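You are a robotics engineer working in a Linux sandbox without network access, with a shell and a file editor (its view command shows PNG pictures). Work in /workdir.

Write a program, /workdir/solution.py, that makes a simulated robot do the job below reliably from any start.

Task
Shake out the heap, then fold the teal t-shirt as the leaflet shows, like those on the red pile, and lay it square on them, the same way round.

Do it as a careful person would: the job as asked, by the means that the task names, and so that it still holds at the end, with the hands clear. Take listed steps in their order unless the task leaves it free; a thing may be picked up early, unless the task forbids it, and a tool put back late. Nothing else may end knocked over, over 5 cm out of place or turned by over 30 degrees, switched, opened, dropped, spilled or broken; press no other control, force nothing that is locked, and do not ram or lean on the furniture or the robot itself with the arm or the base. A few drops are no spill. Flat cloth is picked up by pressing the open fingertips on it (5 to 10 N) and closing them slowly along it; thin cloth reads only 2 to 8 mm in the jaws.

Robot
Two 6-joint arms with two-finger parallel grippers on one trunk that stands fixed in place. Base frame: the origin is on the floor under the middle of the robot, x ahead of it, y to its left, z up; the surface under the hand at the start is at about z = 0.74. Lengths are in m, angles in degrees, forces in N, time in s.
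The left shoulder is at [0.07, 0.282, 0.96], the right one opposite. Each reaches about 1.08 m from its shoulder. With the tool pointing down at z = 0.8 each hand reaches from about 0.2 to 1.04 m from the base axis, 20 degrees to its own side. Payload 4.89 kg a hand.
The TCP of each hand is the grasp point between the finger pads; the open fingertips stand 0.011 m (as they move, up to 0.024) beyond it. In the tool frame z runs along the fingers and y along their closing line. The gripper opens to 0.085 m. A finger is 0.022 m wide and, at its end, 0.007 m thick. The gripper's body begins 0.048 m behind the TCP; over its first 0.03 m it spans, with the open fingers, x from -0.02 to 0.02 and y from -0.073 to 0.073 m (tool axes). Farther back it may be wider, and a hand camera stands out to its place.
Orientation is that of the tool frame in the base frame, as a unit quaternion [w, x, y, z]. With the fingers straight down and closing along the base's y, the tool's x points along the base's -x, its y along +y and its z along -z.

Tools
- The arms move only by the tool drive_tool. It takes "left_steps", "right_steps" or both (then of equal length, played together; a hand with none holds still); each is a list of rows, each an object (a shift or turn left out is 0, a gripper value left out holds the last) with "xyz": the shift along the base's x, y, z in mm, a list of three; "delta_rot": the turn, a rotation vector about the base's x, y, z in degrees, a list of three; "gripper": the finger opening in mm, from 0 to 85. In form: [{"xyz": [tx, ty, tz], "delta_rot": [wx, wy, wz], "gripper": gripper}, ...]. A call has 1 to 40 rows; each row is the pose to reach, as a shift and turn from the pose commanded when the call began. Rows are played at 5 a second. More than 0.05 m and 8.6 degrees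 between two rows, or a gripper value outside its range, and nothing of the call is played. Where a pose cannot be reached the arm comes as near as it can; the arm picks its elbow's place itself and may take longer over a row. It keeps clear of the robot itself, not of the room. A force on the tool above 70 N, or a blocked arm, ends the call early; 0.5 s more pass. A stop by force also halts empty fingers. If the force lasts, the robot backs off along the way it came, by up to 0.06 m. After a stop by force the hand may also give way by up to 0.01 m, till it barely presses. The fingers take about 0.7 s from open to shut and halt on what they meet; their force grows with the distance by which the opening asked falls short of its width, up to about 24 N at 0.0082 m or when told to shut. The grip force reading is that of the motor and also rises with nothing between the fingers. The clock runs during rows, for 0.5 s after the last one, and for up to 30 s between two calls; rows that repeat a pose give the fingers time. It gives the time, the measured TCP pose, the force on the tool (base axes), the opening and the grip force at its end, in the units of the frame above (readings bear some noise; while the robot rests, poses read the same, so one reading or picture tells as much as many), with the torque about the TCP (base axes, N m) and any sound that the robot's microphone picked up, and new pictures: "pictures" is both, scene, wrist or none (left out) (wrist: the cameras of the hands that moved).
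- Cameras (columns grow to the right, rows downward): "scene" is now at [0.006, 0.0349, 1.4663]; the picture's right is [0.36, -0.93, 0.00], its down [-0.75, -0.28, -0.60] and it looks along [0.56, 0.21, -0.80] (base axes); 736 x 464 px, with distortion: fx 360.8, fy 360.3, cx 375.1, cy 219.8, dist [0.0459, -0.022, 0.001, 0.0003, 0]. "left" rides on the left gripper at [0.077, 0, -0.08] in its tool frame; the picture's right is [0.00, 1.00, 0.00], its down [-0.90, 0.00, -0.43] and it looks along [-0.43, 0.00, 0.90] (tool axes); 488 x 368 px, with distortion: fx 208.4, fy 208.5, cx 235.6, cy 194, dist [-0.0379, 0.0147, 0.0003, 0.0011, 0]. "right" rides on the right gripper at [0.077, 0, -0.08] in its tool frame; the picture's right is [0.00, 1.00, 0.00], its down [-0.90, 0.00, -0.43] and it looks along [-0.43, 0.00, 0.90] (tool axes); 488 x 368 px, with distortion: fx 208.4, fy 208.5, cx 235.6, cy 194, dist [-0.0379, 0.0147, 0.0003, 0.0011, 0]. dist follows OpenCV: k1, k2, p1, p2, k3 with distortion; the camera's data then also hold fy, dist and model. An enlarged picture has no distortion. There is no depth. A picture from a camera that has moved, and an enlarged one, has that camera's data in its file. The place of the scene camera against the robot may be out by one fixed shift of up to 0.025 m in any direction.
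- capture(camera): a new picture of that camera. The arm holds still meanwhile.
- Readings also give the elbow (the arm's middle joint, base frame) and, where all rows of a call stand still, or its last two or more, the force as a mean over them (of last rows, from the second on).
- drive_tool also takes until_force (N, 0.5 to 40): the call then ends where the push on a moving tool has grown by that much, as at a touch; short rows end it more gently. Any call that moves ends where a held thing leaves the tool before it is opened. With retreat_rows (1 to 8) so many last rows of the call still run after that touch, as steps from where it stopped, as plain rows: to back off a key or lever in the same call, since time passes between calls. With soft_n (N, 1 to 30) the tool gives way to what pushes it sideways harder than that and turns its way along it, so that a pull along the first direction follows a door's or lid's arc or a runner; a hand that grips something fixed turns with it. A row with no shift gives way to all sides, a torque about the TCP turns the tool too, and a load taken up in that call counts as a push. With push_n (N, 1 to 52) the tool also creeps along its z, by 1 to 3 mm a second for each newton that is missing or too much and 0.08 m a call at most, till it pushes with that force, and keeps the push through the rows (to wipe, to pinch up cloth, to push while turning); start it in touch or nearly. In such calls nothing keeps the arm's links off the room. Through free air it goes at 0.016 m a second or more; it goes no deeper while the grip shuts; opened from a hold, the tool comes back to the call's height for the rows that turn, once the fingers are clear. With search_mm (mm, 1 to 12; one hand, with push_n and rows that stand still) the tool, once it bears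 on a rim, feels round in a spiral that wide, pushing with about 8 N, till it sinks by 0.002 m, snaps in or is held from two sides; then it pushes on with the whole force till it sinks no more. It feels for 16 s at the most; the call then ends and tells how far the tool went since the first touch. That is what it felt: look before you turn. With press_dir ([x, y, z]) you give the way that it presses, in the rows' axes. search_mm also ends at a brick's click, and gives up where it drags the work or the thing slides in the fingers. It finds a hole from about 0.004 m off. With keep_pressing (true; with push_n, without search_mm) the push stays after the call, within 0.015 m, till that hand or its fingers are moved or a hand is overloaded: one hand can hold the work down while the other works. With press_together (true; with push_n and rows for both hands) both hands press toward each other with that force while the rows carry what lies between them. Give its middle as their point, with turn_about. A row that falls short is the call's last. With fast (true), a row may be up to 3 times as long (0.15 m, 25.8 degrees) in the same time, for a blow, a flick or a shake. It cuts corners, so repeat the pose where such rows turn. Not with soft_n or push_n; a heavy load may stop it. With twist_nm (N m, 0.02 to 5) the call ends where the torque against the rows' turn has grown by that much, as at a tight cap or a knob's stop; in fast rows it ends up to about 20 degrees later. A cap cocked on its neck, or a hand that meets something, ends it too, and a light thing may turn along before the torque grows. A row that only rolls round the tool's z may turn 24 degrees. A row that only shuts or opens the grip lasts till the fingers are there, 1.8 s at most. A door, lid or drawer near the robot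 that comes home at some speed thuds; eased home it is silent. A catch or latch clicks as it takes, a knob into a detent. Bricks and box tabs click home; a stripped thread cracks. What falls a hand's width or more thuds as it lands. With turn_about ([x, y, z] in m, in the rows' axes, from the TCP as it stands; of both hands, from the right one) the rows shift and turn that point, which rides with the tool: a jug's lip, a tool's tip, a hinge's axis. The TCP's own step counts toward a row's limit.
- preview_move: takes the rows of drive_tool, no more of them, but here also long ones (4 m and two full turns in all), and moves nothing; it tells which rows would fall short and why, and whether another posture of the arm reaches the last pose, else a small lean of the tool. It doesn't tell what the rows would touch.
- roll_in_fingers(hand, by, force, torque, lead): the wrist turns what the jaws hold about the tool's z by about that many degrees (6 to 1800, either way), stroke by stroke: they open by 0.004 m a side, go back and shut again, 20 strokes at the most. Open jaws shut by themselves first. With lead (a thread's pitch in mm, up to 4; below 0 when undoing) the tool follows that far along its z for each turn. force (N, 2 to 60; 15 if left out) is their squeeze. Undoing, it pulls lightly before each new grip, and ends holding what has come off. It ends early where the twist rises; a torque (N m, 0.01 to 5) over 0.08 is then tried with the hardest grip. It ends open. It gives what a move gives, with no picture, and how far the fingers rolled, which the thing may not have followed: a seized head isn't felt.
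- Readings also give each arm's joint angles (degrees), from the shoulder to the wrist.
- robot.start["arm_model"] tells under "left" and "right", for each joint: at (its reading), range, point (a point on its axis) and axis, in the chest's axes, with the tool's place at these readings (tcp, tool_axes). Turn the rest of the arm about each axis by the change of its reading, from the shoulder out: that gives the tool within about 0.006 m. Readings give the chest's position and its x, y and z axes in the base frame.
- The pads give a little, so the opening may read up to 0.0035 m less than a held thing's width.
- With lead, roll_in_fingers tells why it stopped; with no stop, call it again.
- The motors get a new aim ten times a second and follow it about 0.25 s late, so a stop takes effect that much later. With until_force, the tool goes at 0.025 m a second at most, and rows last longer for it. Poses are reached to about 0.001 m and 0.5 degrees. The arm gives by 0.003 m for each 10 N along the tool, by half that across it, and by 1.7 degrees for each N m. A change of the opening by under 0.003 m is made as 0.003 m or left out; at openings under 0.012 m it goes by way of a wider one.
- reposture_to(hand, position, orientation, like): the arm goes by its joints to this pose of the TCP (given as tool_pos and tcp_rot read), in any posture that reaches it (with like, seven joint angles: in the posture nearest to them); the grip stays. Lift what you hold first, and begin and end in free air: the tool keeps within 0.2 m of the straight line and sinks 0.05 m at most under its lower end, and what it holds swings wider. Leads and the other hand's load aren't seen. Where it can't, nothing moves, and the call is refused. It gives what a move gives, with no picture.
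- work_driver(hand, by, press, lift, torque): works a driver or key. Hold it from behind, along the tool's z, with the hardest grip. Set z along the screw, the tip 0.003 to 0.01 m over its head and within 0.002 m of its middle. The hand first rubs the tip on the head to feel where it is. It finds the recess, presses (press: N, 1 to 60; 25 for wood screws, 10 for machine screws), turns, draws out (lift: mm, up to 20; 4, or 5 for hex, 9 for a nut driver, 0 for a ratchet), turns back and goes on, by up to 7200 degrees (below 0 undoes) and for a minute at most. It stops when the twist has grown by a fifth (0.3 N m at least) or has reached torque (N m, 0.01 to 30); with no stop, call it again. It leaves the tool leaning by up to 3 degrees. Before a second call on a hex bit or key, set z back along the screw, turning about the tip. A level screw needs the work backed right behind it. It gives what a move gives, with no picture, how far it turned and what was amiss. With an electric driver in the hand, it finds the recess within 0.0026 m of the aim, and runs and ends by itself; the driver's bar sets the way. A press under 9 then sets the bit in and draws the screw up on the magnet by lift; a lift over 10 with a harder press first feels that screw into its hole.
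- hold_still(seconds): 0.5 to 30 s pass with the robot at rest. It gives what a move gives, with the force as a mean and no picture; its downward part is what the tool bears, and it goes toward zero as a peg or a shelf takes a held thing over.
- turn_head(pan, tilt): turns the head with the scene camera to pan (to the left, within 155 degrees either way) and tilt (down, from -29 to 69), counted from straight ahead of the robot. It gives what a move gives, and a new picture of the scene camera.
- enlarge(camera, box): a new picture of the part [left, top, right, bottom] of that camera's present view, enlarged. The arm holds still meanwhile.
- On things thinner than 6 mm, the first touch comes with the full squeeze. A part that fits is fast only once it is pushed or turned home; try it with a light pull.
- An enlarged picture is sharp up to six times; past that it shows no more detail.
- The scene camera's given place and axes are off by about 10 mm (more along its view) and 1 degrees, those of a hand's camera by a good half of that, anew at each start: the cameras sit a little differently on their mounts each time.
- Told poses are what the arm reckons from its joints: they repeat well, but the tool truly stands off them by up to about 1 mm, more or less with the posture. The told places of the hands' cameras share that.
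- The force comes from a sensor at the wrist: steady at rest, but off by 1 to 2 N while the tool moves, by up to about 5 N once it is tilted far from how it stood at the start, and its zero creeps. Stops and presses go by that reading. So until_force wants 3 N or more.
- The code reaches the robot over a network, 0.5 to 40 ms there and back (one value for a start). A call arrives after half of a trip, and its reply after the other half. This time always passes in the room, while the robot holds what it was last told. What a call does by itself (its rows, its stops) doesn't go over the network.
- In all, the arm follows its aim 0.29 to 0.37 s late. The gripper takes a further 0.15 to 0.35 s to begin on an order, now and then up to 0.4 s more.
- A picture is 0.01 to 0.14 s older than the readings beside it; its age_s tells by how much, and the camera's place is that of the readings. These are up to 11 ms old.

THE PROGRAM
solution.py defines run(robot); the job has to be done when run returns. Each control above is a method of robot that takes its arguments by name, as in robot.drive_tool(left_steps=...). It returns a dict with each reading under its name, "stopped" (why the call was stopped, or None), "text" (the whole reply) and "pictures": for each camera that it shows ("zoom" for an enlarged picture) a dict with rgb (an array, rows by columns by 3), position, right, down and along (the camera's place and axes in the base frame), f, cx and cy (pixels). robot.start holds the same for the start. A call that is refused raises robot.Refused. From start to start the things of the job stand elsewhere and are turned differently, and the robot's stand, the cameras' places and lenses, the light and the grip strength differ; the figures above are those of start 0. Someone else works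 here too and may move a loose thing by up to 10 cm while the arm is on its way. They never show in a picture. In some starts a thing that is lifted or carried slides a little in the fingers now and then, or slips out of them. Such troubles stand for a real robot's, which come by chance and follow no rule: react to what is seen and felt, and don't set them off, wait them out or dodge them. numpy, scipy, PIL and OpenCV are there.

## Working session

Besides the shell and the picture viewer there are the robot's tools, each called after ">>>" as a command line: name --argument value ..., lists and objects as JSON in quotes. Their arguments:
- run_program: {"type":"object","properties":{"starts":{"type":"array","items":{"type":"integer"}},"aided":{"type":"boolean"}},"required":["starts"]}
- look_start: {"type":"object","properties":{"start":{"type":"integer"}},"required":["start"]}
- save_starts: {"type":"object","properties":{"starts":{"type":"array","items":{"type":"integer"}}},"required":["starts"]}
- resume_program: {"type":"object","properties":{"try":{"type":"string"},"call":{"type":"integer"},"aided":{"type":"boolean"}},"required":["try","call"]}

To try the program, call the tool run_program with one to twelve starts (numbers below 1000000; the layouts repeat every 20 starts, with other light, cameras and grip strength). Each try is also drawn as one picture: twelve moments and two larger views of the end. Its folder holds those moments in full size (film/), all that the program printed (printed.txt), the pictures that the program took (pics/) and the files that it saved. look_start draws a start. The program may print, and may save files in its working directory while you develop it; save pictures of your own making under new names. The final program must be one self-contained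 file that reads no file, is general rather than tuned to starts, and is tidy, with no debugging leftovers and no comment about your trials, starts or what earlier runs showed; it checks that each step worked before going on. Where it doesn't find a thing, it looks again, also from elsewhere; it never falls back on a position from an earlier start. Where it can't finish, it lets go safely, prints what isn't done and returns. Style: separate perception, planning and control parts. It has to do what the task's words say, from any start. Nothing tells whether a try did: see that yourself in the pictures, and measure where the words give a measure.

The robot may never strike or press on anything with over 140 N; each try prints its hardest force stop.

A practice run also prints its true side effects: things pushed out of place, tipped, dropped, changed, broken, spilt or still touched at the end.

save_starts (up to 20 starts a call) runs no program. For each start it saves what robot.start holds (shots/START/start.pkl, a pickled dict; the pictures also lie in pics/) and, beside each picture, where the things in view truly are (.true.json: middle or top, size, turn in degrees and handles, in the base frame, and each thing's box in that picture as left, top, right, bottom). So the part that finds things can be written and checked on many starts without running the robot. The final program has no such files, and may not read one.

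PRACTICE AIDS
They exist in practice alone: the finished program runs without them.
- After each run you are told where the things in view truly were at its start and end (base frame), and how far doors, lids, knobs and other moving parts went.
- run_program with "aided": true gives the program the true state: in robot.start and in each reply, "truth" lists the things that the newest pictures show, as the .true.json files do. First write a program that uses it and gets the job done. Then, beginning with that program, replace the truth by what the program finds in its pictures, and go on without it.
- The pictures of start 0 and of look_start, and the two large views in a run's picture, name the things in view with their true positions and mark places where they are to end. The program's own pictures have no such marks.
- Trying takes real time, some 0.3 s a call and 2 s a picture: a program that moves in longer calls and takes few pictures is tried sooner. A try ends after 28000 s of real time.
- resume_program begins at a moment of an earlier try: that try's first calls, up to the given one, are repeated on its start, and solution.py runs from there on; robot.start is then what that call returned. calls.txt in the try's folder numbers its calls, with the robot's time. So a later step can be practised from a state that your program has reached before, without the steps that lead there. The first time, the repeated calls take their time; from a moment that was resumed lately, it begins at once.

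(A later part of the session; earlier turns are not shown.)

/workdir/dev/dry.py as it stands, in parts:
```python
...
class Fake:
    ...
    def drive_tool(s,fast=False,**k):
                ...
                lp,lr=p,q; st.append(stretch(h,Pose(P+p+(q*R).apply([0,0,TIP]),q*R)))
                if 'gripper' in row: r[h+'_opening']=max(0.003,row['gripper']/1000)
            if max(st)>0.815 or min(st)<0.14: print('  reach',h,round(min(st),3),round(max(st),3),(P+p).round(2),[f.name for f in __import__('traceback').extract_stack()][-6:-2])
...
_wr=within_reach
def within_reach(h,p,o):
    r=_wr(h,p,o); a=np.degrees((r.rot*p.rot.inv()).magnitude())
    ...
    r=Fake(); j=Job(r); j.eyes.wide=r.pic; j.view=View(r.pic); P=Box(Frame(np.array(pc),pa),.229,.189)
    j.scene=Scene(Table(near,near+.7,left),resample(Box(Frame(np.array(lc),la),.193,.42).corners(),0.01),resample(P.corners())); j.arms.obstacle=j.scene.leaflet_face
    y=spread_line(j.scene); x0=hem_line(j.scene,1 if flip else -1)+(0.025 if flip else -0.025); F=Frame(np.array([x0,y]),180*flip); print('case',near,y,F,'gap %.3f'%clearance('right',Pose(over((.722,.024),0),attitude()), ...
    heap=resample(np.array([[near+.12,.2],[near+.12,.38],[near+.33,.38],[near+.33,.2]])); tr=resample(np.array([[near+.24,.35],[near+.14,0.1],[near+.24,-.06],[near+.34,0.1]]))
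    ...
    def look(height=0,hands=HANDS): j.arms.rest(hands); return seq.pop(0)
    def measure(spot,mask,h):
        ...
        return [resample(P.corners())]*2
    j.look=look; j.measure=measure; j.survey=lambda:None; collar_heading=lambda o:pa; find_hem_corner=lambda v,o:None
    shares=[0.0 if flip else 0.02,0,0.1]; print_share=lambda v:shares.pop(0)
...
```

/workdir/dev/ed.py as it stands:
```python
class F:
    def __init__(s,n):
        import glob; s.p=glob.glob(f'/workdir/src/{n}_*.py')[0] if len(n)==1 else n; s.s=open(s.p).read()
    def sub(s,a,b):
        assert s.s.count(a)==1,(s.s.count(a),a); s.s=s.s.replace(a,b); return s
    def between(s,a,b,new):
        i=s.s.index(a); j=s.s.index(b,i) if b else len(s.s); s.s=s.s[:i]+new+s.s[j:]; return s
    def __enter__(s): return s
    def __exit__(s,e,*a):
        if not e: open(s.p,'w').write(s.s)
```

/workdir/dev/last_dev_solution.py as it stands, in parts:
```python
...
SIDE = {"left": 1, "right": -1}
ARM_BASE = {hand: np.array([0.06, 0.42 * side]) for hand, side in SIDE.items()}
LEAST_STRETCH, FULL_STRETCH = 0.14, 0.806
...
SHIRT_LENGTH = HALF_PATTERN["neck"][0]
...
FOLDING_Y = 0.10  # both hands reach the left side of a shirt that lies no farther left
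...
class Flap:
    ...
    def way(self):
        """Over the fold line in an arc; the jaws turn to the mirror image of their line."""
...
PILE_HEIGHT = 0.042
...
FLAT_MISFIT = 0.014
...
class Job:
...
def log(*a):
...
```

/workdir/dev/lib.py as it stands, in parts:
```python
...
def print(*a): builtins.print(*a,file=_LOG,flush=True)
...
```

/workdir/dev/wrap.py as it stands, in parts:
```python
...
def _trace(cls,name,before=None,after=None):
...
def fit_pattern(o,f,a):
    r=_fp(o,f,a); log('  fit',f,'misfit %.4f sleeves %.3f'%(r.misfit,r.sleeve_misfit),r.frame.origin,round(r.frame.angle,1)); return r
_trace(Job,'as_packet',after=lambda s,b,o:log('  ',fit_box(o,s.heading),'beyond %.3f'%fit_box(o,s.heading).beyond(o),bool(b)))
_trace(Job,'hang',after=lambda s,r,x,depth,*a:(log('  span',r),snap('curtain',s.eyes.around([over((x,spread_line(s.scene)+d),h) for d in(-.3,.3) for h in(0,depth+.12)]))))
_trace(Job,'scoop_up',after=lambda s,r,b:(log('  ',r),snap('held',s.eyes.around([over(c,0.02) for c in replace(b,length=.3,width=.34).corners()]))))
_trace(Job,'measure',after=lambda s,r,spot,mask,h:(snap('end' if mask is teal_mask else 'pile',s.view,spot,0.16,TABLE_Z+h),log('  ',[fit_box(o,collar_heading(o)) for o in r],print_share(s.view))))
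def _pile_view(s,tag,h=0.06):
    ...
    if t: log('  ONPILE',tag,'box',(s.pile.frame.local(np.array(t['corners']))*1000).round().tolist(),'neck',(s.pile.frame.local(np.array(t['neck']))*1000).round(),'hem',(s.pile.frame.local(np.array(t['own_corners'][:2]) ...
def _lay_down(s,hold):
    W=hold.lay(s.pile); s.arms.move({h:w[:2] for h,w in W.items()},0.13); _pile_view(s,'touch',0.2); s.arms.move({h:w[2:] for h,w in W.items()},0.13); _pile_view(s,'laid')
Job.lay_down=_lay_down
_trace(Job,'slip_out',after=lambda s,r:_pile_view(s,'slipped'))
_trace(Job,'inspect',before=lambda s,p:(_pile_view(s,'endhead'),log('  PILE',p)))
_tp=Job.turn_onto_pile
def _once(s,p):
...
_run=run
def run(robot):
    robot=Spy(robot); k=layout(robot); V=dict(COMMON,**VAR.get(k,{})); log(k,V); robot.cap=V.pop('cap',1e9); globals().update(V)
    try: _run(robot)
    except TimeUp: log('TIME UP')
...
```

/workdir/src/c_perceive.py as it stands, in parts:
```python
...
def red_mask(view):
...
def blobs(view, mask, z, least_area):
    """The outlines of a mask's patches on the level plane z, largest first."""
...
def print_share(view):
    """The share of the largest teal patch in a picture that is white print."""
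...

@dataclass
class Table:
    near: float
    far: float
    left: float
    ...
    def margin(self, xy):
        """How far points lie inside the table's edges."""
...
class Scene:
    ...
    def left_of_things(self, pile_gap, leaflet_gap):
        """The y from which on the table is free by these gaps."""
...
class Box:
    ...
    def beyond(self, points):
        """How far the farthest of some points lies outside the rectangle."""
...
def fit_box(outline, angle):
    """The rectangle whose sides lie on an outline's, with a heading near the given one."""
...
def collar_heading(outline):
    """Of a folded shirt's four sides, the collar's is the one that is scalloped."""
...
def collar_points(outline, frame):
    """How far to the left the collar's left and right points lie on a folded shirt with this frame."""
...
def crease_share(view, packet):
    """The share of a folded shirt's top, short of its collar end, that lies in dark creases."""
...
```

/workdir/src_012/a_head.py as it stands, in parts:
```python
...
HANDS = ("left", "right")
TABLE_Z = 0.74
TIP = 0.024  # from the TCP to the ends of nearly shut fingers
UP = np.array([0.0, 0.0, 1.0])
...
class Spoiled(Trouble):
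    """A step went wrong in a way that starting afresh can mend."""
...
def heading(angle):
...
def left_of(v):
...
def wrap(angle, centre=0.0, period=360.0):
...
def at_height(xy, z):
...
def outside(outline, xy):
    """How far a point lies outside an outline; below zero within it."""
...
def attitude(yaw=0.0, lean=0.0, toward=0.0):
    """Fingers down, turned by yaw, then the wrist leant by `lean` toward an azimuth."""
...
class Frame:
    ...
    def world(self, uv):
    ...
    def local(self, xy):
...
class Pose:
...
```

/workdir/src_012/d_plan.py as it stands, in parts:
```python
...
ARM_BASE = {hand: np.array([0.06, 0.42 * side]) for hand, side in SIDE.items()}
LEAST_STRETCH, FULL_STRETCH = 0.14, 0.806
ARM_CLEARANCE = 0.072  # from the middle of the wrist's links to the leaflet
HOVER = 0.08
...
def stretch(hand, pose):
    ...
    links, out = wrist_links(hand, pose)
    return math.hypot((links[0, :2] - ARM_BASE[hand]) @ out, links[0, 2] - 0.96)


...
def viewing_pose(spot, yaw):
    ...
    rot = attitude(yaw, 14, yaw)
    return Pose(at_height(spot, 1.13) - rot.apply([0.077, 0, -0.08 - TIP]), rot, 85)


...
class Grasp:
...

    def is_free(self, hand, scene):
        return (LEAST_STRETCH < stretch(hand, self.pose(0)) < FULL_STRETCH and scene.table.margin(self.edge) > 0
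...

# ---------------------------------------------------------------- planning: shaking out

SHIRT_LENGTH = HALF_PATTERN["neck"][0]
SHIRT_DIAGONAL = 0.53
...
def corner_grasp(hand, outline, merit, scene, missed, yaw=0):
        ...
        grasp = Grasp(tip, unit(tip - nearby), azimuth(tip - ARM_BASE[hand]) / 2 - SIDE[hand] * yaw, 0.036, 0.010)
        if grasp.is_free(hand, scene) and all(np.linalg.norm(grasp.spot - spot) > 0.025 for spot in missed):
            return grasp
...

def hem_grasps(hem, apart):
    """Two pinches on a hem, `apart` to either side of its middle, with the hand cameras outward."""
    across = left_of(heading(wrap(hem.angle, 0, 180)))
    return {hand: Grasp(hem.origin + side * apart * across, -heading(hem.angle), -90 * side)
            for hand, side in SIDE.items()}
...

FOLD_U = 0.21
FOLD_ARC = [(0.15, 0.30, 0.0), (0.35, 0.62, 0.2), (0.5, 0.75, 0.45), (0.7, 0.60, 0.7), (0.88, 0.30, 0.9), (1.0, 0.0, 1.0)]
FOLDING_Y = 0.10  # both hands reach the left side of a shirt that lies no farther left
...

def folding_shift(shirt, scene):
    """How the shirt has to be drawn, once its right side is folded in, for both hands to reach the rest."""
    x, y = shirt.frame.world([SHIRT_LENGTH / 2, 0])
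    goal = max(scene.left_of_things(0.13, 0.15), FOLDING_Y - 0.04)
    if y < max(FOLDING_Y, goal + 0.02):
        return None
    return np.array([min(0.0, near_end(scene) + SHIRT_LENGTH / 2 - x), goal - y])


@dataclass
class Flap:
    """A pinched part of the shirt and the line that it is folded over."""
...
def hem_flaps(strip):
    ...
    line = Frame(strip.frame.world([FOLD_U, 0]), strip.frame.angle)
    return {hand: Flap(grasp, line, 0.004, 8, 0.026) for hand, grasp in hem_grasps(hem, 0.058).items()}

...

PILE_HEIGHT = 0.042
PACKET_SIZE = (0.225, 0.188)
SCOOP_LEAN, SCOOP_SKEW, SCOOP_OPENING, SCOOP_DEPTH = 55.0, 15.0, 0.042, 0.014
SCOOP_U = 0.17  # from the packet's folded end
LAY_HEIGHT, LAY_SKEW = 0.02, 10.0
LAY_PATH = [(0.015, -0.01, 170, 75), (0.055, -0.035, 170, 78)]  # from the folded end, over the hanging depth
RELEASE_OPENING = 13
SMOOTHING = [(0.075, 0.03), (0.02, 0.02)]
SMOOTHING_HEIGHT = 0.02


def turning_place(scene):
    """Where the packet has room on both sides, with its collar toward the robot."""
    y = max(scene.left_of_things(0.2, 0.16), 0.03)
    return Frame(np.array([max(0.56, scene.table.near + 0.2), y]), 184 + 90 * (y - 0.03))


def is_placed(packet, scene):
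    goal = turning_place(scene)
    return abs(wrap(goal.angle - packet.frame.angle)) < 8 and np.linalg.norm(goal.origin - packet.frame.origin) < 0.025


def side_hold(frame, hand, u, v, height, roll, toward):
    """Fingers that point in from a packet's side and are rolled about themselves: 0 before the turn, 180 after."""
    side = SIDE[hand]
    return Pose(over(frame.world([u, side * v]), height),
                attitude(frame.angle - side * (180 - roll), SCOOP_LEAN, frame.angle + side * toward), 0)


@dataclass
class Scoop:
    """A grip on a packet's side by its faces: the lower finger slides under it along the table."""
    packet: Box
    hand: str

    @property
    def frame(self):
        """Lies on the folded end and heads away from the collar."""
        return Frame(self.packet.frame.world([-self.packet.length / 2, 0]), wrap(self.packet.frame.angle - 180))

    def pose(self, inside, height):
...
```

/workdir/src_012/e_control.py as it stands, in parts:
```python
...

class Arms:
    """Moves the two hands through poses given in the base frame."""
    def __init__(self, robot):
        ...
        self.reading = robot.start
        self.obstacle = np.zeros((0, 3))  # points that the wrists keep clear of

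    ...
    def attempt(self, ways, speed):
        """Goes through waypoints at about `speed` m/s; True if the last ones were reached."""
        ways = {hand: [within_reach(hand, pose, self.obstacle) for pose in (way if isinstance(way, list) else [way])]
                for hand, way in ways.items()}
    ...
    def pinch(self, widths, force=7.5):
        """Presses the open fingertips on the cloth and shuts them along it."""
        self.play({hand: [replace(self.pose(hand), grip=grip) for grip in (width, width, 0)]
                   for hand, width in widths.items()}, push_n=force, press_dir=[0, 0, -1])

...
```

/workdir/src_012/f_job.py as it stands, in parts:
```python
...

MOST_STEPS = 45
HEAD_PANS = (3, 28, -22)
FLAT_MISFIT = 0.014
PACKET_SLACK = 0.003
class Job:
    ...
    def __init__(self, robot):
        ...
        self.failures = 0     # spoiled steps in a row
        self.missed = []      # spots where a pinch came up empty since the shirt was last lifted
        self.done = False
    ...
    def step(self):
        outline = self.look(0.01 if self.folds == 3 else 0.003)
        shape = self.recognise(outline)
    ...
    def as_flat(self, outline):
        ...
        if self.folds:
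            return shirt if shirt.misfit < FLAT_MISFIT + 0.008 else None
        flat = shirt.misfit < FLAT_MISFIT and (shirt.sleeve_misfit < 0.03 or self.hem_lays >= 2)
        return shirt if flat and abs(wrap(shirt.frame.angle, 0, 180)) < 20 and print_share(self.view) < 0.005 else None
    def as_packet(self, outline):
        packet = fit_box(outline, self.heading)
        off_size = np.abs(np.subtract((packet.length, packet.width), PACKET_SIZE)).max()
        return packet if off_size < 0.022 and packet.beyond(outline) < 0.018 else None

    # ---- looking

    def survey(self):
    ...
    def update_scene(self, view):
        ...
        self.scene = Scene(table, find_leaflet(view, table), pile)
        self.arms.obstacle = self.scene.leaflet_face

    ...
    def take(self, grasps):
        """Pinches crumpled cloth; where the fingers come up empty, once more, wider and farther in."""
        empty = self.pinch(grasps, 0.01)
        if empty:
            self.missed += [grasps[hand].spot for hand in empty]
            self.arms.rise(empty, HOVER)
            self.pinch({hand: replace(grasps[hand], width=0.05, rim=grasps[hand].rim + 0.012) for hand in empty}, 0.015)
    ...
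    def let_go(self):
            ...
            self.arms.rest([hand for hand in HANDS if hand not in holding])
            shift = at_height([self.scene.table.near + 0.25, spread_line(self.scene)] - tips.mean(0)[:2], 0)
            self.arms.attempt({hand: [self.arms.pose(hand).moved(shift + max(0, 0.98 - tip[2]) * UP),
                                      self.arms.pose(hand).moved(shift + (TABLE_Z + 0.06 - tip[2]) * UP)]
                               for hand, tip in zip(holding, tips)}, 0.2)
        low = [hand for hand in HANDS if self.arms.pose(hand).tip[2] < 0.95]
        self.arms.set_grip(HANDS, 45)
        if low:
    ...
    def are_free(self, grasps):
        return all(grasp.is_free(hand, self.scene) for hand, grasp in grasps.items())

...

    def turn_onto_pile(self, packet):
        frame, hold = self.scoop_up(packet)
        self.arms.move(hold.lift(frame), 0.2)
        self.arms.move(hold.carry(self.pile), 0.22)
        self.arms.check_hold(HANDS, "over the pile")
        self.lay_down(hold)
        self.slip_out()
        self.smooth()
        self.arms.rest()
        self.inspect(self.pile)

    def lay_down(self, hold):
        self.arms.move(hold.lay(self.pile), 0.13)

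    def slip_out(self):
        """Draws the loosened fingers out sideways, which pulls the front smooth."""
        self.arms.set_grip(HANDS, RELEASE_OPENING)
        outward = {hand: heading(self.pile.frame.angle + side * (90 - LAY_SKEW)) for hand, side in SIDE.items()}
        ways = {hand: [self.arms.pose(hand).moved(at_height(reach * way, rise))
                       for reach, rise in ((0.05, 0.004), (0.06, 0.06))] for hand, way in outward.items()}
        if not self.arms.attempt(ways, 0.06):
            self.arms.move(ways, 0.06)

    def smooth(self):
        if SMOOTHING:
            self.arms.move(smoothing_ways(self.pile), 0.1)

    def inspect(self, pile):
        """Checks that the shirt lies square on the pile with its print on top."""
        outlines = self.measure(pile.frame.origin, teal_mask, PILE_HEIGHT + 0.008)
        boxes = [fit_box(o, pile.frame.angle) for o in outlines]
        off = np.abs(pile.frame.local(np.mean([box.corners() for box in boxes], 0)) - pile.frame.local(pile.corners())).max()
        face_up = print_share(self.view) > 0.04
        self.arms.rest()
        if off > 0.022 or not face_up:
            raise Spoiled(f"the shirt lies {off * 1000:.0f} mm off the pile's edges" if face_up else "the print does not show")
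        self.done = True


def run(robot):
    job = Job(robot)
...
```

```bash
cd /workdir; PYTHONPATH=dev python - <<'E'
from ed import F
with F('d') as f:
    f.sub("LEAST_STRETCH, FULL_STRETCH = 0.14, 0.806","LEAST_STRETCH, FULL_STRETCH = 0.156, 0.806")
    f.sub("# from the middle of the wrist's links to the leaflet","# from the middle of the wrist's links to an obstacle")
    f.sub('''def within_reach(''','''def shoulder_gap(poses):
    """How far the left hand's camera is from the right arm's shoulder."""
    shoulder = ARM_BASE["right"] + 0.15 * left_of(wrist_links("right", poses["right"])[1])
    camera = poses["left"].tcp + poses["left"].rot.apply(HAND_CAMERA)
    return np.linalg.norm(camera - at_height(shoulder, SHOULDER_Z))


def within_reach(''')
    f.sub("links[0, 2] - 0.96)","links[0, 2] - SHOULDER_Z)")
    f.sub('''LEAST_STRETCH, FULL''','''SHOULDER_Z = 0.96
HAND_CAMERA = np.array([0.077, 0.0, -0.08])  # in the tool frame
LEAST_STRETCH, FULL''')
    f.sub("rot.apply([0.077, 0, -0.08 - TIP])","rot.apply(HAND_CAMERA - TIP * UP)")
    f.between("    def is_free(self, hand, scene):","\n\n# ---------------------------------------------------------------- planning: shaking",'''    def is_free(self, hand, scene, tried):
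        """Whether the hand can get at the spot, and has not just failed there."""
        return (LEAST_STRETCH < stretch(hand, self.pose(0)) < FULL_STRETCH and scene.table.margin(self.edge) > 0
                and clearance(hand, self.pose(0), scene.obstacles) > ARM_CLEARANCE - 0.015
                and outside(scene.leaflet, self.spot) > 0.07 and outside(scene.pile, self.spot) > 0.025
                and all(np.linalg.norm(self.spot - spot) > 0.02 for spot in tried))
''')
    f.sub("if grasp.is_free(hand, scene) and all(np.linalg.norm(grasp.spot - spot) > 0.025 for spot in missed):","if grasp.is_free(hand, scene, missed):")
    f.s=f.s.replace("missed","tried")
    f.sub('''def hem_grasps(hem, apart):''','''def hem_grasps(hem, apart, **jaws):''')
    f.sub("-heading(hem.angle), -90 * side)","-heading(hem.angle), -90 * side, **jaws)")
    f.sub("FOLD_U = 0.21\n","FOLD_U = 0.205\nHEM_APART, HEM_JAWS = 0.074, dict(width=0.03, rim=0.006)\n")
    f.sub("hem_grasps(hem, 0.058).items()","hem_grasps(hem, HEM_APART, **HEM_JAWS).items()")
    f.between("def folding_shift(","\n\n@dataclass\nclass Flap",'''def folding_shift(shirt, scene):
    """How to draw the shirt once its right side is folded in, or None.

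    That brings the other side into both hands' reach, and unrolls a sleeve that lies tucked under it.
    """
    x, y = shirt.frame.world([SHIRT_LENGTH / 2, 0])
    goal = max(scene.left_of_things(0.13, 0.15), FOLDING_Y - (0.16 if shirt.tucked else 0.04))
    if y < max(goal + 0.02, goal if shirt.tucked else FOLDING_Y):
        return None
    return np.array([min(0.0, near_end(scene) + SHIRT_LENGTH / 2 - x), goal - y])
''')
    f.between("PILE_HEIGHT = 0.042",None,'''PILE_HEIGHT = 0.042
PACKET_SIZE = (0.225, 0.188)
SCOOP_LEAN, SCOOP_SKEW, SCOOP_OPENING, SCOOP_DEPTH = 54.0, 15.0, 0.042, 0.006
SCOOP_U = 0.16  # from the packet's folded end
LAY_HEIGHT, LAY_SKEW = 0.02, 10.0
LAY_END = 0.11
RELEASE_OPENING = 22
COLLAR_POINTS = np.array([0.047, -0.047])
SMOOTHING = [(0.078, 1.1), (0.025, 0.6)]
SMOOTHING_HEIGHT = 0.017


def turning_angle(y):
    """The packet's heading at which both wrists are farthest from their limits."""
    return 180.5 + 115 * y


def turning_place(scene):
    """Where the packet has room on both sides, with its collar toward the robot."""
    y = max(scene.left_of_things(0.2, 0.16), 0.03)
    return Frame(np.array([max(0.555, scene.table.near + 0.2), y]), turning_angle(y))


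def is_placed(packet, scene):
    goal = turning_place(scene)
    return abs(wrap(goal.angle - packet.frame.angle)) < 8 and np.linalg.norm(goal.origin - packet.frame.origin) < 0.025


def side_hold(frame, hand, u, v, height, roll, toward):
    """Fingers that point in from a packet's side and are rolled about themselves: 0 before the turn, 180 after."""
    side = SIDE[hand]
    return Pose(over(frame.world([u, side * v]), height),
                attitude(frame.angle - side * (180 - roll), SCOOP_LEAN, frame.angle + side * toward), 0)


@dataclass
class Scoop:
    """A grip on a packet's side by its faces: the lower finger slides under it along the table."""
    packet: Box
    hand: str

    @property
    def frame(self):
        """Lies on the folded end and heads away from the collar."""
        return Frame(self.packet.frame.world([-self.packet.length / 2, 0]), wrap(self.packet.frame.angle - 180))

    def pose(self, inside, height):
        """The pose with the lower fingertip `inside` the edge and `height` over the table."""
        side, middle = SIDE[self.hand], self.packet.frame
        skew = SCOOP_SKEW + side * wrap(turning_angle(middle.origin[1]) - middle.angle)
        edge = side_hold(self.frame, self.hand, -SCOOP_U, self.packet.width / 2, height, skew, 90 + skew)
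        inward = at_height(-heading(self.frame.angle + side * (90 + skew)), 0)
        up = inward * math.cos(math.radians(SCOOP_LEAN)) + UP * math.sin(math.radians(SCOOP_LEAN))
        shorter = edge.rot.apply([0, 0, 0.013 * (SCOOP_OPENING / 0.085) ** 2.2])
        return edge.moved(inward * inside + up * (SCOOP_OPENING / 2 + 0.007) + shorter, SCOOP_OPENING * 1000)

    def approach(self):
        angle, side = self.frame.angle, SIDE[self.hand]
        halfway = attitude(angle - 90 * side, SCOOP_LEAN / 2, angle + 90 * side)
        return [replace(self.pose(-0.03, 0.16), rot=halfway), self.pose(-0.015, 0.06)]


@dataclass
class Hold:
    """The packet between both hands: half their distance, and how deep it hangs from them."""
    half: float
    depth: float

    def poses(self, frame, u, height, roll, toward):
        return {hand: side_hold(frame, hand, u, self.half, height, roll, toward) for hand in HANDS}

    def lift(self, frame):
        """Raises the collar end until the packet hangs."""
        d, skew = self.depth + 0.01, SCOOP_SKEW
        steps = [(-0.88 * d, 0.38 * d, skew + 15, 90 + 0.8 * skew), (-0.66 * d, 0.75 * d, skew + 35, 90 + 0.5 * skew),
                 (-0.46 * d, 1.05 * d, 70, 90), (-0.46 * d, d + PILE_HEIGHT + 0.05, 90, 90)]
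        return together([self.poses(frame, *step) for step in steps])

    def touching(self, frame, toward, above=0.0):
        """The folded end hangs down on the pile's."""
        return self.poses(frame, 0.04 - LAY_END, PILE_HEIGHT + self.depth - 0.005 + above, 185, toward)

    def carry_and_lay(self, pile):
        """The way to over the pile, and the way on which the packet rolls down toward the pile's collar."""
        toward = next((toward for toward in (75, 65, 55) if shoulder_gap(self.touching(pile.frame, toward)) > 0.12), 50)
        beside = Frame(pile.frame.world([0.03, 0.2]), pile.frame.angle)
        end = self.depth - LAY_END
        steps = [(0.065 - LAY_END, PILE_HEIGHT + self.depth - 0.025, 180, toward + 3),
                 (end - 0.022, PILE_HEIGHT + LAY_HEIGHT + 0.025, 180 - LAY_SKEW, 90 - LAY_SKEW),
                 (end, PILE_HEIGHT + LAY_HEIGHT, 180 - LAY_SKEW, 90 - LAY_SKEW)]
        return (together([self.touching(frame, toward, 0.02) for frame in (beside, pile.frame)]),
                together([self.touching(pile.frame, toward), *(self.poses(pile.frame, *step) for step in steps)]))


def smoothing_ways(pile, points):
    """Fingertips on the shoulders, then on the chest, draw the front so that the collar's points come to their places."""
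    ways = {hand: [] for hand in HANDS}
    for hand, point, goal in zip(HANDS, points, COLLAR_POINTS):
        start, travel = np.clip(SIDE[hand] * point + 0.015, 0.04, 0.07), np.clip(SIDE[hand] * (goal - point), -0.025, 0.025)
        for u, share in SMOOTHING:
            end = start + share * travel
            ways[hand] += [side_hold(pile.frame, hand, u, v, PILE_HEIGHT + SMOOTHING_HEIGHT + rise, 180, 90)
                           for v, rise in ((start, 0.045), (start, 0), (start, 0), (end, 0), (end, 0), (end, 0.045))]
    return ways
''')
with F('e') as f:
    f.sub("self.obstacle = np.zeros","self.obstacles = np.zeros"); f.s=f.s.replace("self.obstacle)","self.obstacles)")
    f.sub('''for grip in (width, width, 0)]
                   for hand, width in widths.items()}''','''for grip in (width, width, *SLOW, 0)]
                   for hand, width in widths.items()}''')
    f.sub("class Arms:","SLOW = ()\n\n\nclass Arms:")
with F('f') as f:
    f.sub("FLAT_MISFIT = 0.014","FLAT_MISFIT = 0.018")
    f.sub("self.missed = []      # spots where a pinch came up empty since the shirt was last lifted","self.tried = []       # spots that were pinched since the shirt was last lifted")
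    f.s=f.s.replace("missed","tried")
    f.sub("self.look(0.01 if self.folds == 3 else 0.003)","self.look(0.02 if self.folds == 3 else 0.003)")
    f.sub("shirt.misfit < FLAT_MISFIT + 0.008","shirt.misfit < FLAT_MISFIT + 0.004")
    f.sub("(shirt.sleeve_misfit < 0.03 or self.hem_lays >= 2)","(right_side(shirt.frame.angle) not in shirt.tucked or self.hem_lays >= 2)")
    f.between("        off_size = np.abs(","\n    # ---- looking",'''        sized = (np.abs(np.subtract((packet.length, packet.width), PACKET_SIZE)) < (0.028, 0.02)).all()
        return packet if sized and packet.beyond(outline) < 0.018 and crease_share(self.view, packet) < 0.03 else None
''')
    f.sub("self.arms.obstacle = self.scene.leaflet_face","self.arms.obstacles = self.scene.obstacles")
    f.sub('''        empty = self.pinch(grasps, 0.01)
        if empty:
            self.tried += [grasps[hand].spot for hand in empty]
''','''        self.tried += [grasp.spot for grasp in grasps.values()]
        empty = self.pinch(grasps, 0.01)
        if empty:
''')
    f.sub("grasp.is_free(hand, self.scene) for","grasp.is_free(hand, self.scene, self.tried) for")
    f.between("            shift = at_height([self.scene.table.near + 0.25","        low = [hand",'''            shift = at_height([self.scene.table.near + 0.25, spread_line(self.scene)] - tips.mean(0)[:2], 0)
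            self.arms.attempt({hand: self.arms.pose(hand).moved(shift + max(0, 0.98 - tip[2]) * UP)
                               for hand, tip in zip(holding, tips)}, 0.2)
            self.arms.attempt({hand: replace(self.arms.pose(hand), tip=over(self.arms.pose(hand).tip, 0.08))
                               for hand in holding}, 0.2)
''')
    f.between("    def turn_onto_pile(","\n\ndef run(",'''    def turn_onto_pile(self, packet):
        frame, hold = self.scoop_up(packet)
        carry, lay = hold.carry_and_lay(self.pile)
        self.folds = 0
        self.arms.move(hold.lift(frame), 0.2)
        self.arms.move(carry, 0.22)
        self.arms.check_hold(HANDS, "over the pile")
        self.arms.move(lay, 0.13)
        self.slip_out()
        self.inspect(self.smooth())

    def slip_out(self):
        """Draws the loosened fingers out sideways."""
        self.arms.set_grip(HANDS, RELEASE_OPENING)
        outward = {hand: heading(self.pile.frame.angle + side * (90 - LAY_SKEW)) for hand, side in SIDE.items()}
        ways = {hand: [self.arms.pose(hand).moved(at_height(reach * way, rise))
                       for reach, rise in ((0.05, 0.004), (0.06, 0.06))] for hand, way in outward.items()}
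        if not self.arms.attempt(ways, 0.06):
            self.arms.move(ways, 0.06)

    def smooth(self):
        """Spreads the gathered front until the collar lies open in the middle; gives the shirt's last outlines."""
        points = 0.7 * COLLAR_POINTS
        for _ in range(MOST_SMOOTHINGS):
            ways = smoothing_ways(self.pile, points)
            self.arms.move({hand: [way[0].moved(0.04 * UP, 0), way[0]] for hand, way in ways.items()}, 0.4)
            self.arms.move(ways, 0.1)
            self.arms.rest()
            outlines = self.measure(self.pile.frame.origin, teal_mask, PILE_HEIGHT + 0.016)
            self.arms.rest()
            points = np.mean([collar_points(outline, self.pile.frame) for outline in outlines], 0)
            if np.abs(points - COLLAR_POINTS).max() < 0.006:
                break
        return outlines

    def inspect(self, outlines):
        """Checks that the shirt lies square on the pile with its print on top."""
        pile = self.pile
        corners = np.mean([fit_box(outline, pile.frame.angle).corners() for outline in outlines], 0)
        off = np.abs(pile.frame.local(corners) - pile.frame.local(pile.corners())).max()
        bare = sum(map(area_of, blobs(self.view, red_mask(self.view), TABLE_Z + PILE_HEIGHT, 0.0)))
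        if off > 0.022 or bare > 0.006:
            raise Spoiled("the shirt did not lie square on the pile")
        if print_share(self.view) < 0.04:
            raise Spoiled("the print did not show")
        self.done = True
''')
    f.sub("MOST_STEPS = 45","MOST_STEPS = 45\nMOST_SMOOTHINGS = 4")
with F('/workdir/dev/wrap.py') as f:
    f.sub("'misfit %.4f sleeves %.3f'%(r.misfit,r.sleeve_misfit)","'misfit %.4f tucked %s'%(r.misfit,r.tucked)")
    f.sub(".beyond(o),bool(b))",".beyond(o),'crease %.3f'%crease_share(s.view,fit_box(o,s.heading)),bool(b))")
    f.sub("log('  ',[fit_box(o,collar_heading(o)) for o in r],print_share(s.view))","log('  ',[fit_box(o,collar_heading(o) if mask is red_mask else s.pile.frame.angle) for o in r],print_share(s.view)),mask is teal_mask and log('  POINTS',[collar_points(o,s.pile.frame) for o in r],'EXT',(np.mean([[s.pile.frame.local(o).min(0),s.pile.frame.local(o).max(0)] for o in r],0).T.ravel()*1000).round())")
    f.between("def _lay_down(","_trace(Job,'slip_out'","")
    f.sub("_trace(Job,'slip_out',after","_trace(Job,'slip_out',before=lambda s:_pile_view(s,'laid'),after")
    f.sub("before=lambda s,p:(_pile_view(s,'endhead'),log('  PILE',p))","before=lambda s,p:(_pile_view(s,'endhead'),log('  PILE',s.pile))")
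    f.sub("_tp=Job.turn_onto_pile","_fh=Job.fold_hem\ndef _fold_hem(s,x):\n    global SLOW\n    SLOW=globals().get('HEM_SLOW',())\n    try: _fh(s,x)\n    finally: SLOW=()\nJob.fold_hem=_fold_hem\n_tp=Job.turn_onto_pile")
with F('/workdir/dev/dry.py') as f:
    f.sub("j.arms.obstacle=j.scene.leaflet_face","j.arms.obstacles=j.scene.obstacles"); f.sub("attitude()),j.arms.obstacle))","attitude()),j.arms.obstacles))")
    f.sub("find_hem_corner=lambda v,o:None","find_hem_corner=lambda v,o:None; crease_share=lambda v,b:0; blobs=lambda *a:[]; collar_points=lambda o,f:COLLAR_POINTS")
    f.sub("                if 'gripper' in row","                c=clearance(h,Pose(P+p+(q*R).apply([0,0,TIP]),q*R),j.arms.obstacles)\n                if c<0.062: print('  close',h,round(c,3),(P+p).round(2),[f.name for f in __import__('traceback').extract_stack()][-6:-2])\n                if 'gripper' in row")
E
python dev/dry.py 2>&1 | cut -c1-200
```

```text
case 0.204 0.17263925265707358 Frame(origin=array([0.3277371 , 0.17263925]), angle=0) gap 0.052
    leant left 4 [0.73 0.43 1.11] gap 0.067 ['<module>', 'step', 'shake_out', 'lay_by_corners']
    leant right 4 [ 0.73 -0.08  1.11] gap 0.068 ['<module>', 'step', 'shake_out', 'lay_by_corners']
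    leant left 4 [0.73 0.43 1.11] gap 0.067 ['<module>', 'step', 'shake_out', 'lay_by_corners']
    leant right 4 [ 0.73 -0.08  1.11] gap 0.068 ['<module>', 'step', 'shake_out', 'lay_by_corners']
    leant left 40 [0.82 0.31 1.2 ] gap 0.011 ['<module>', 'step', 'shake_out', 'lay_by_hem']
    leant left 16 [0.76 0.31 1.13] gap 0.036 ['<module>', 'step', 'shake_out', 'lay_by_hem']
    leant right 40 [0.82 0.03 1.2 ] gap 0.021 ['<module>', 'step', 'shake_out', 'lay_by_hem']
    leant right 18 [0.76 0.03 1.13] gap 0.035 ['<module>', 'step', 'shake_out', 'lay_by_hem']
    leant right 4 [ 0.64 -0.05  0.74] gap 0.064 ['step', 'fold_side', 'fold', 'pinch']
done 185.79999999999995 0
case 0.204 0.17263925265707358 Frame(origin=array([0.697     , 0.17263925]), angle=180) gap 0.052
    leant left 4 [0.73 0.43 1.11] gap 0.067 ['<module>', 'step', 'shake_out', 'lay_by_corners']
    leant right 4 [ 0.73 -0.08  1.11] gap 0.068 ['<module>', 'step', 'shake_out', 'lay_by_corners']
    leant left 4 [0.73 0.43 1.11] gap 0.067 ['<module>', 'step', 'shake_out', 'lay_by_corners']
    leant right 4 [ 0.73 -0.08  1.11] gap 0.068 ['<module>', 'step', 'shake_out', 'lay_by_corners']
    leant left 10 [0.65 0.31 1.2 ] gap 0.029 ['<module>', 'step', 'shake_out', 'lay_by_hem']
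    leant right 12 [0.65 0.03 1.2 ] gap 0.027 ['<module>', 'step', 'shake_out', 'lay_by_hem']
done 182.39999999999992 0
case 0.28 0.19408940065762942 Frame(origin=array([0.773    , 0.1940894]), angle=180) gap 0.163
done 181.19999999999993 0
case 0.2 0.05 Frame(origin=array([0.285, 0.05 ]), angle=0) gap 0.122
    leant left 4 [0.73 0.3  1.11] gap 0.065 ['<module>', 'step', 'shake_out', 'lay_by_corners']
    leant right 4 [ 0.73 -0.2   1.11] gap 0.067 ['<module>', 'step', 'shake_out', 'lay_by_corners']
    leant left 4 [0.73 0.31 1.11] gap 0.065 ['<module>', 'step', 'shake_out', 'lay_by_corners']
    leant right 4 [ 0.73 -0.21  1.11] gap 0.066 ['<module>', 'step', 'shake_out', 'lay_by_corners']
    leant left 36 [0.78 0.19 1.2 ] gap 0.011 ['<module>', 'step', 'shake_out', 'lay_by_hem']
    leant left 12 [0.71 0.19 1.13] gap 0.048 ['<module>', 'step', 'shake_out', 'lay_by_hem']
    leant right 36 [ 0.78 -0.09  1.2 ] gap 0.013 ['<module>', 'step', 'shake_out', 'lay_by_hem']
    leant right 12 [ 0.71 -0.09  1.13] gap 0.050 ['<module>', 'step', 'shake_out', 'lay_by_hem']
done 179.09999999999997 0
case 0.3 0.11399557862888396 Frame(origin=array([0.793     , 0.11399558]), angle=180) gap 0.176
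    leant right 4 [ 0.67 -0.46  0.81] gap 0.066 ['<module>', 'step', 'turn_onto_pile']
done 182.39999999999995 0
case 0.2 0.1290013255751819 Frame(origin=array([0.30382895, 0.12900133]), angle=0) gap 0.119
    leant left 4 [0.73 0.38 1.11] gap 0.065 ['<module>', 'step', 'shake_out', 'lay_by_corners']
    leant right 4 [ 0.73 -0.12  1.11] gap 0.067 ['<module>', 'step', 'shake_out', 'lay_by_corners']
    leant left 4 [0.73 0.38 1.11] gap 0.065 ['<module>', 'step', 'shake_out', 'lay_by_corners']
    leant right 4 [ 0.73 -0.13  1.11] gap 0.066 ['<module>', 'step', 'shake_out', 'lay_by_corners']
    leant left 38 [0.8  0.27 1.2 ] gap 0.008 ['<module>', 'step', 'shake_out', 'lay_by_hem']
    leant left 14 [0.73 0.27 1.13] gap 0.041 ['<module>', 'step', 'shake_out', 'lay_by_hem']
    leant right 38 [ 0.8  -0.01  1.2 ] gap 0.020 ['<module>', 'step', 'shake_out', 'lay_by_hem']
    leant right 14 [ 0.73 -0.01  1.13] gap 0.042 ['<module>', 'step', 'shake_out', 'lay_by_hem']
done 186.19999999999993 0
case 0.2 0.05 Frame(origin=array([0.285, 0.05 ]), angle=0) gap 0.138
    leant left 4 [0.73 0.3  1.11] gap 0.065 ['<module>', 'step', 'shake_out', 'lay_by_corners']
    leant right 4 [ 0.73 -0.2   1.11] gap 0.067 ['<module>', 'step', 'shake_out', 'lay_by_corners']
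    leant left 4 [0.73 0.31 1.11] gap 0.065 ['<module>', 'step', 'shake_out', 'lay_by_corners']
    leant right 4 [ 0.73 -0.21  1.11] gap 0.066 ['<module>', 'step', 'shake_out', 'lay_by_corners']
    leant left 36 [0.78 0.19 1.2 ] gap 0.011 ['<module>', 'step', 'shake_out', 'lay_by_hem']
    leant left 12 [0.71 0.19 1.13] gap 0.048 ['<module>', 'step', 'shake_out', 'lay_by_hem']
    leant right 36 [ 0.78 -0.09  1.2 ] gap 0.013 ['<module>', 'step', 'shake_out', 'lay_by_hem']
    leant right 12 [ 0.71 -0.09  1.13] gap 0.050 ['<module>', 'step', 'shake_out', 'lay_by_hem']
done 178.49999999999997 0
case 0.2 0.19123987510580143 Frame(origin=array([0.74021053, 0.19123988]), angle=180) gap 0.087
    leant left 4 [0.73 0.44 1.11] gap 0.067 ['<module>', 'step', 'shake_out', 'lay_by_corners']
    leant right 4 [ 0.73 -0.06  1.11] gap 0.065 ['<module>', 'step', 'shake_out', 'lay_by_corners']
    leant left 4 [0.73 0.45 1.11] gap 0.066 ['<module>', 'step', 'shake_out', 'lay_by_corners']
    leant right 4 [ 0.73 -0.06  1.11] gap 0.065 ['<module>', 'step', 'shake_out', 'lay_by_corners']
    leant left 12 [0.65 0.33 1.2 ] gap 0.022 ['<module>', 'step', 'shake_out', 'lay_by_hem']
    leant right 12 [0.65 0.05 1.2 ] gap 0.023 ['<module>', 'step', 'shake_out', 'lay_by_hem']
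    leant right 2 [0.76 0.05 0.78] gap 0.068 ['<module>', 'step', 'shake_out', 'lay_by_hem']
done 182.99999999999991 0
```

```bash
cd /workdir && ls && wc -l src/*.py && cat dev/var.py && cat dev/build.sh && cat dev/hook.py
```

```text
__pycache__
dev
pics
runs
shots
solution.py
src
src_009
src_012
src_old
start0
v
  105 src/a_head.py
   99 src/b_camera.py
  366 src/c_perceive.py
  428 src/d_plan.py
  156 src/e_control.py
  388 src/f_job.py
 1542 total
COMMON=dict(ONCE=True,cap=195)
VAR={3:dict(LAY_PATH=[(0.04,-0.015,185,75),(0.065,-0.035,180,78)],RELEASE_OPENING=25,SCOOP_DEPTH=0.008),
 13:dict(LAY_PATH=[(0.035,-0.005,165,75),(0.075,-0.03,168,78)],RELEASE_OPENING=12,SMOOTHING_HEIGHT=0.016),
 8:dict(LAY_PATH=[(0.045,-0.02,205,75),(0.075,-0.04,190,78)],RELEASE_OPENING=15,SCOOP_LEAN=62.0,SCOOP_OPENING=0.036,SCOOP_DEPTH=0.012),
 5:dict(LAY_PATH=[(-0.005,0.015,90,70),(0.035,-0.012,100,72)],RELEASE_OPENING=9,SMOOTHING_HEIGHT=0.024),
 12:dict(LAY_PATH=[(0.0,0.01,120,70),(0.045,-0.02,130,72)],RELEASE_OPENING=18,SCOOP_DEPTH=0.004,SMOOTHING=[(0.085,0.045),(0.05,0.02),(-0.01,0.02)]),
 16:dict(LAY_PATH=[(0.005,-0.005,170,75),(0.05,-0.035,170,78)],RELEASE_OPENING=13,SCOOP_LEAN=62.0,SCOOP_OPENING=0.042,SCOOP_DEPTH=0.006,SMOOTHING_HEIGHT=0.014),
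 14:dict(LAY_PATH=[(-0.025,-0.035,150,75),(0.04,-0.04,155,78)],RELEASE_OPENING=12,SCOOP_OPENING=0.034,SCOOP_DEPTH=0.014),
 19:dict(LAY_PATH=[(0.015,0.0,150,75),(0.055,-0.03,155,78)],RELEASE_OPENING=25,SCOOP_DEPTH=0.01,SMOOTHING=[(0.06,0.02)],SMOOTHING_HEIGHT=0.017)}
cd /workdir; cat src/[a-z]_*.py dev/hook.py dev/wrap.py dev/var.py > solution.py; python -m py_compile solution.py

# ---- development only: logging
import time as _time, builtins as _b
_LOG=open('log.txt','w'); _T0=_time.time()
def log(*a):
    np.set_printoptions(precision=3,suppress=True,linewidth=200)
    _b.print(*a,file=_LOG,flush=True)
class Spy:
    def __init__(s,r): s._r=r; s.start=r.start; s.Refused=r.Refused; s.truth=r.start.get('truth'); s.n=0; s.t=0; s.cap=1e9
    def __getattr__(s,name):
        f=getattr(s._r,name)
        def call(**kw):
            if s.t>s.cap: raise TimeUp()
            r=f(**kw); s.n+=1; s.t=r.get('time_s',s.t)
            if r.get('truth'): s.truth=r['truth']
            if 'left_tool_pos' in r:
                extra=[x[:230] for x in r['text'].split('\n') if not x.startswith(('left_','right_','chest','head','time_s','left joints','right joints'))]
                log(f"  #{s.n} {name[:5]} t={r['time_s']} r={_time.time()-_T0:.0f}",*[f"{h[0]}{np.round(r[h+'_tool_pos'],3).tolist()} F{r[h+'_ft_force']} o{r[h+'_opening']*1000:.1f} g{r[h+'_grip_force']}" for h in HANDS if h+'_steps' in kw],*(['>>']+extra if extra else []))
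            elif name=='preview_move': log(f'  #{s.n} preview',r['text'][:400].replace('\n',' | '))
            else:
                t=s.teal() if r.get('truth') else None
                log(f'  #{s.n} {name}',*([ 'TRUE',t['own_corners'],t['neck'],'top',t['top_z'],'open',t['lies_open'],'box',t['corners']] if t else []))
            return r
        return call
    def teal(s):
        for t in s.truth or []:
            if t['name'].startswith('teal'): return t
def layout(robot):
    L={(598,325):0,(552,99):1,(652,221):2,(608,203):3,(617,401):4,(693,371):5,(608,176):6,(550,109):7,(667,254):8,(650,169):9,(560,287):10,(610,412):11,(647,336):12,(642,334):13,(590,388):14,(520,313):15,(541,282):16,(655,368):17,(517,215):18,(592,251):19}
    p=np.array(robot.start['left_tool_pos'][:2])*1000
    return L[min(L,key=lambda k:np.linalg.norm(p-k))]
_NS=[0]
def snap(tag,view,centre=None,half=0.3,z=0.745,marks=(),lines=()):
    _NS[0]+=1
    if centre is None: im=view.rgb[...,::-1].copy()
    else:
        res=2*half/480; X,Y=np.meshgrid(centre[0]+half-np.arange(480)*res,centre[1]+half-np.arange(480)*res,indexing='ij')
        uv=view.project(np.stack([X,Y,np.full_like(X,z)],-1)).astype(np.float32)
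        im=cv2.remap(view.rgb,uv[...,0],uv[...,1],cv2.INTER_CUBIC)[...,::-1].copy()
        px=lambda p:np.round((np.array(centre[:2])+half-np.asarray(p)[...,:2])[...,::-1]/res).astype(np.int32)
        for m in marks: cv2.circle(im,tuple(int(v) for v in px(m)),3,(0,0,255),1)
        for l in lines: cv2.polylines(im,[px(l)],True,(255,0,255),1)
    cv2.imwrite(f's{_NS[0]:02d}_{tag}.jpg',im,[cv2.IMWRITE_JPEG_QUALITY,93])
```

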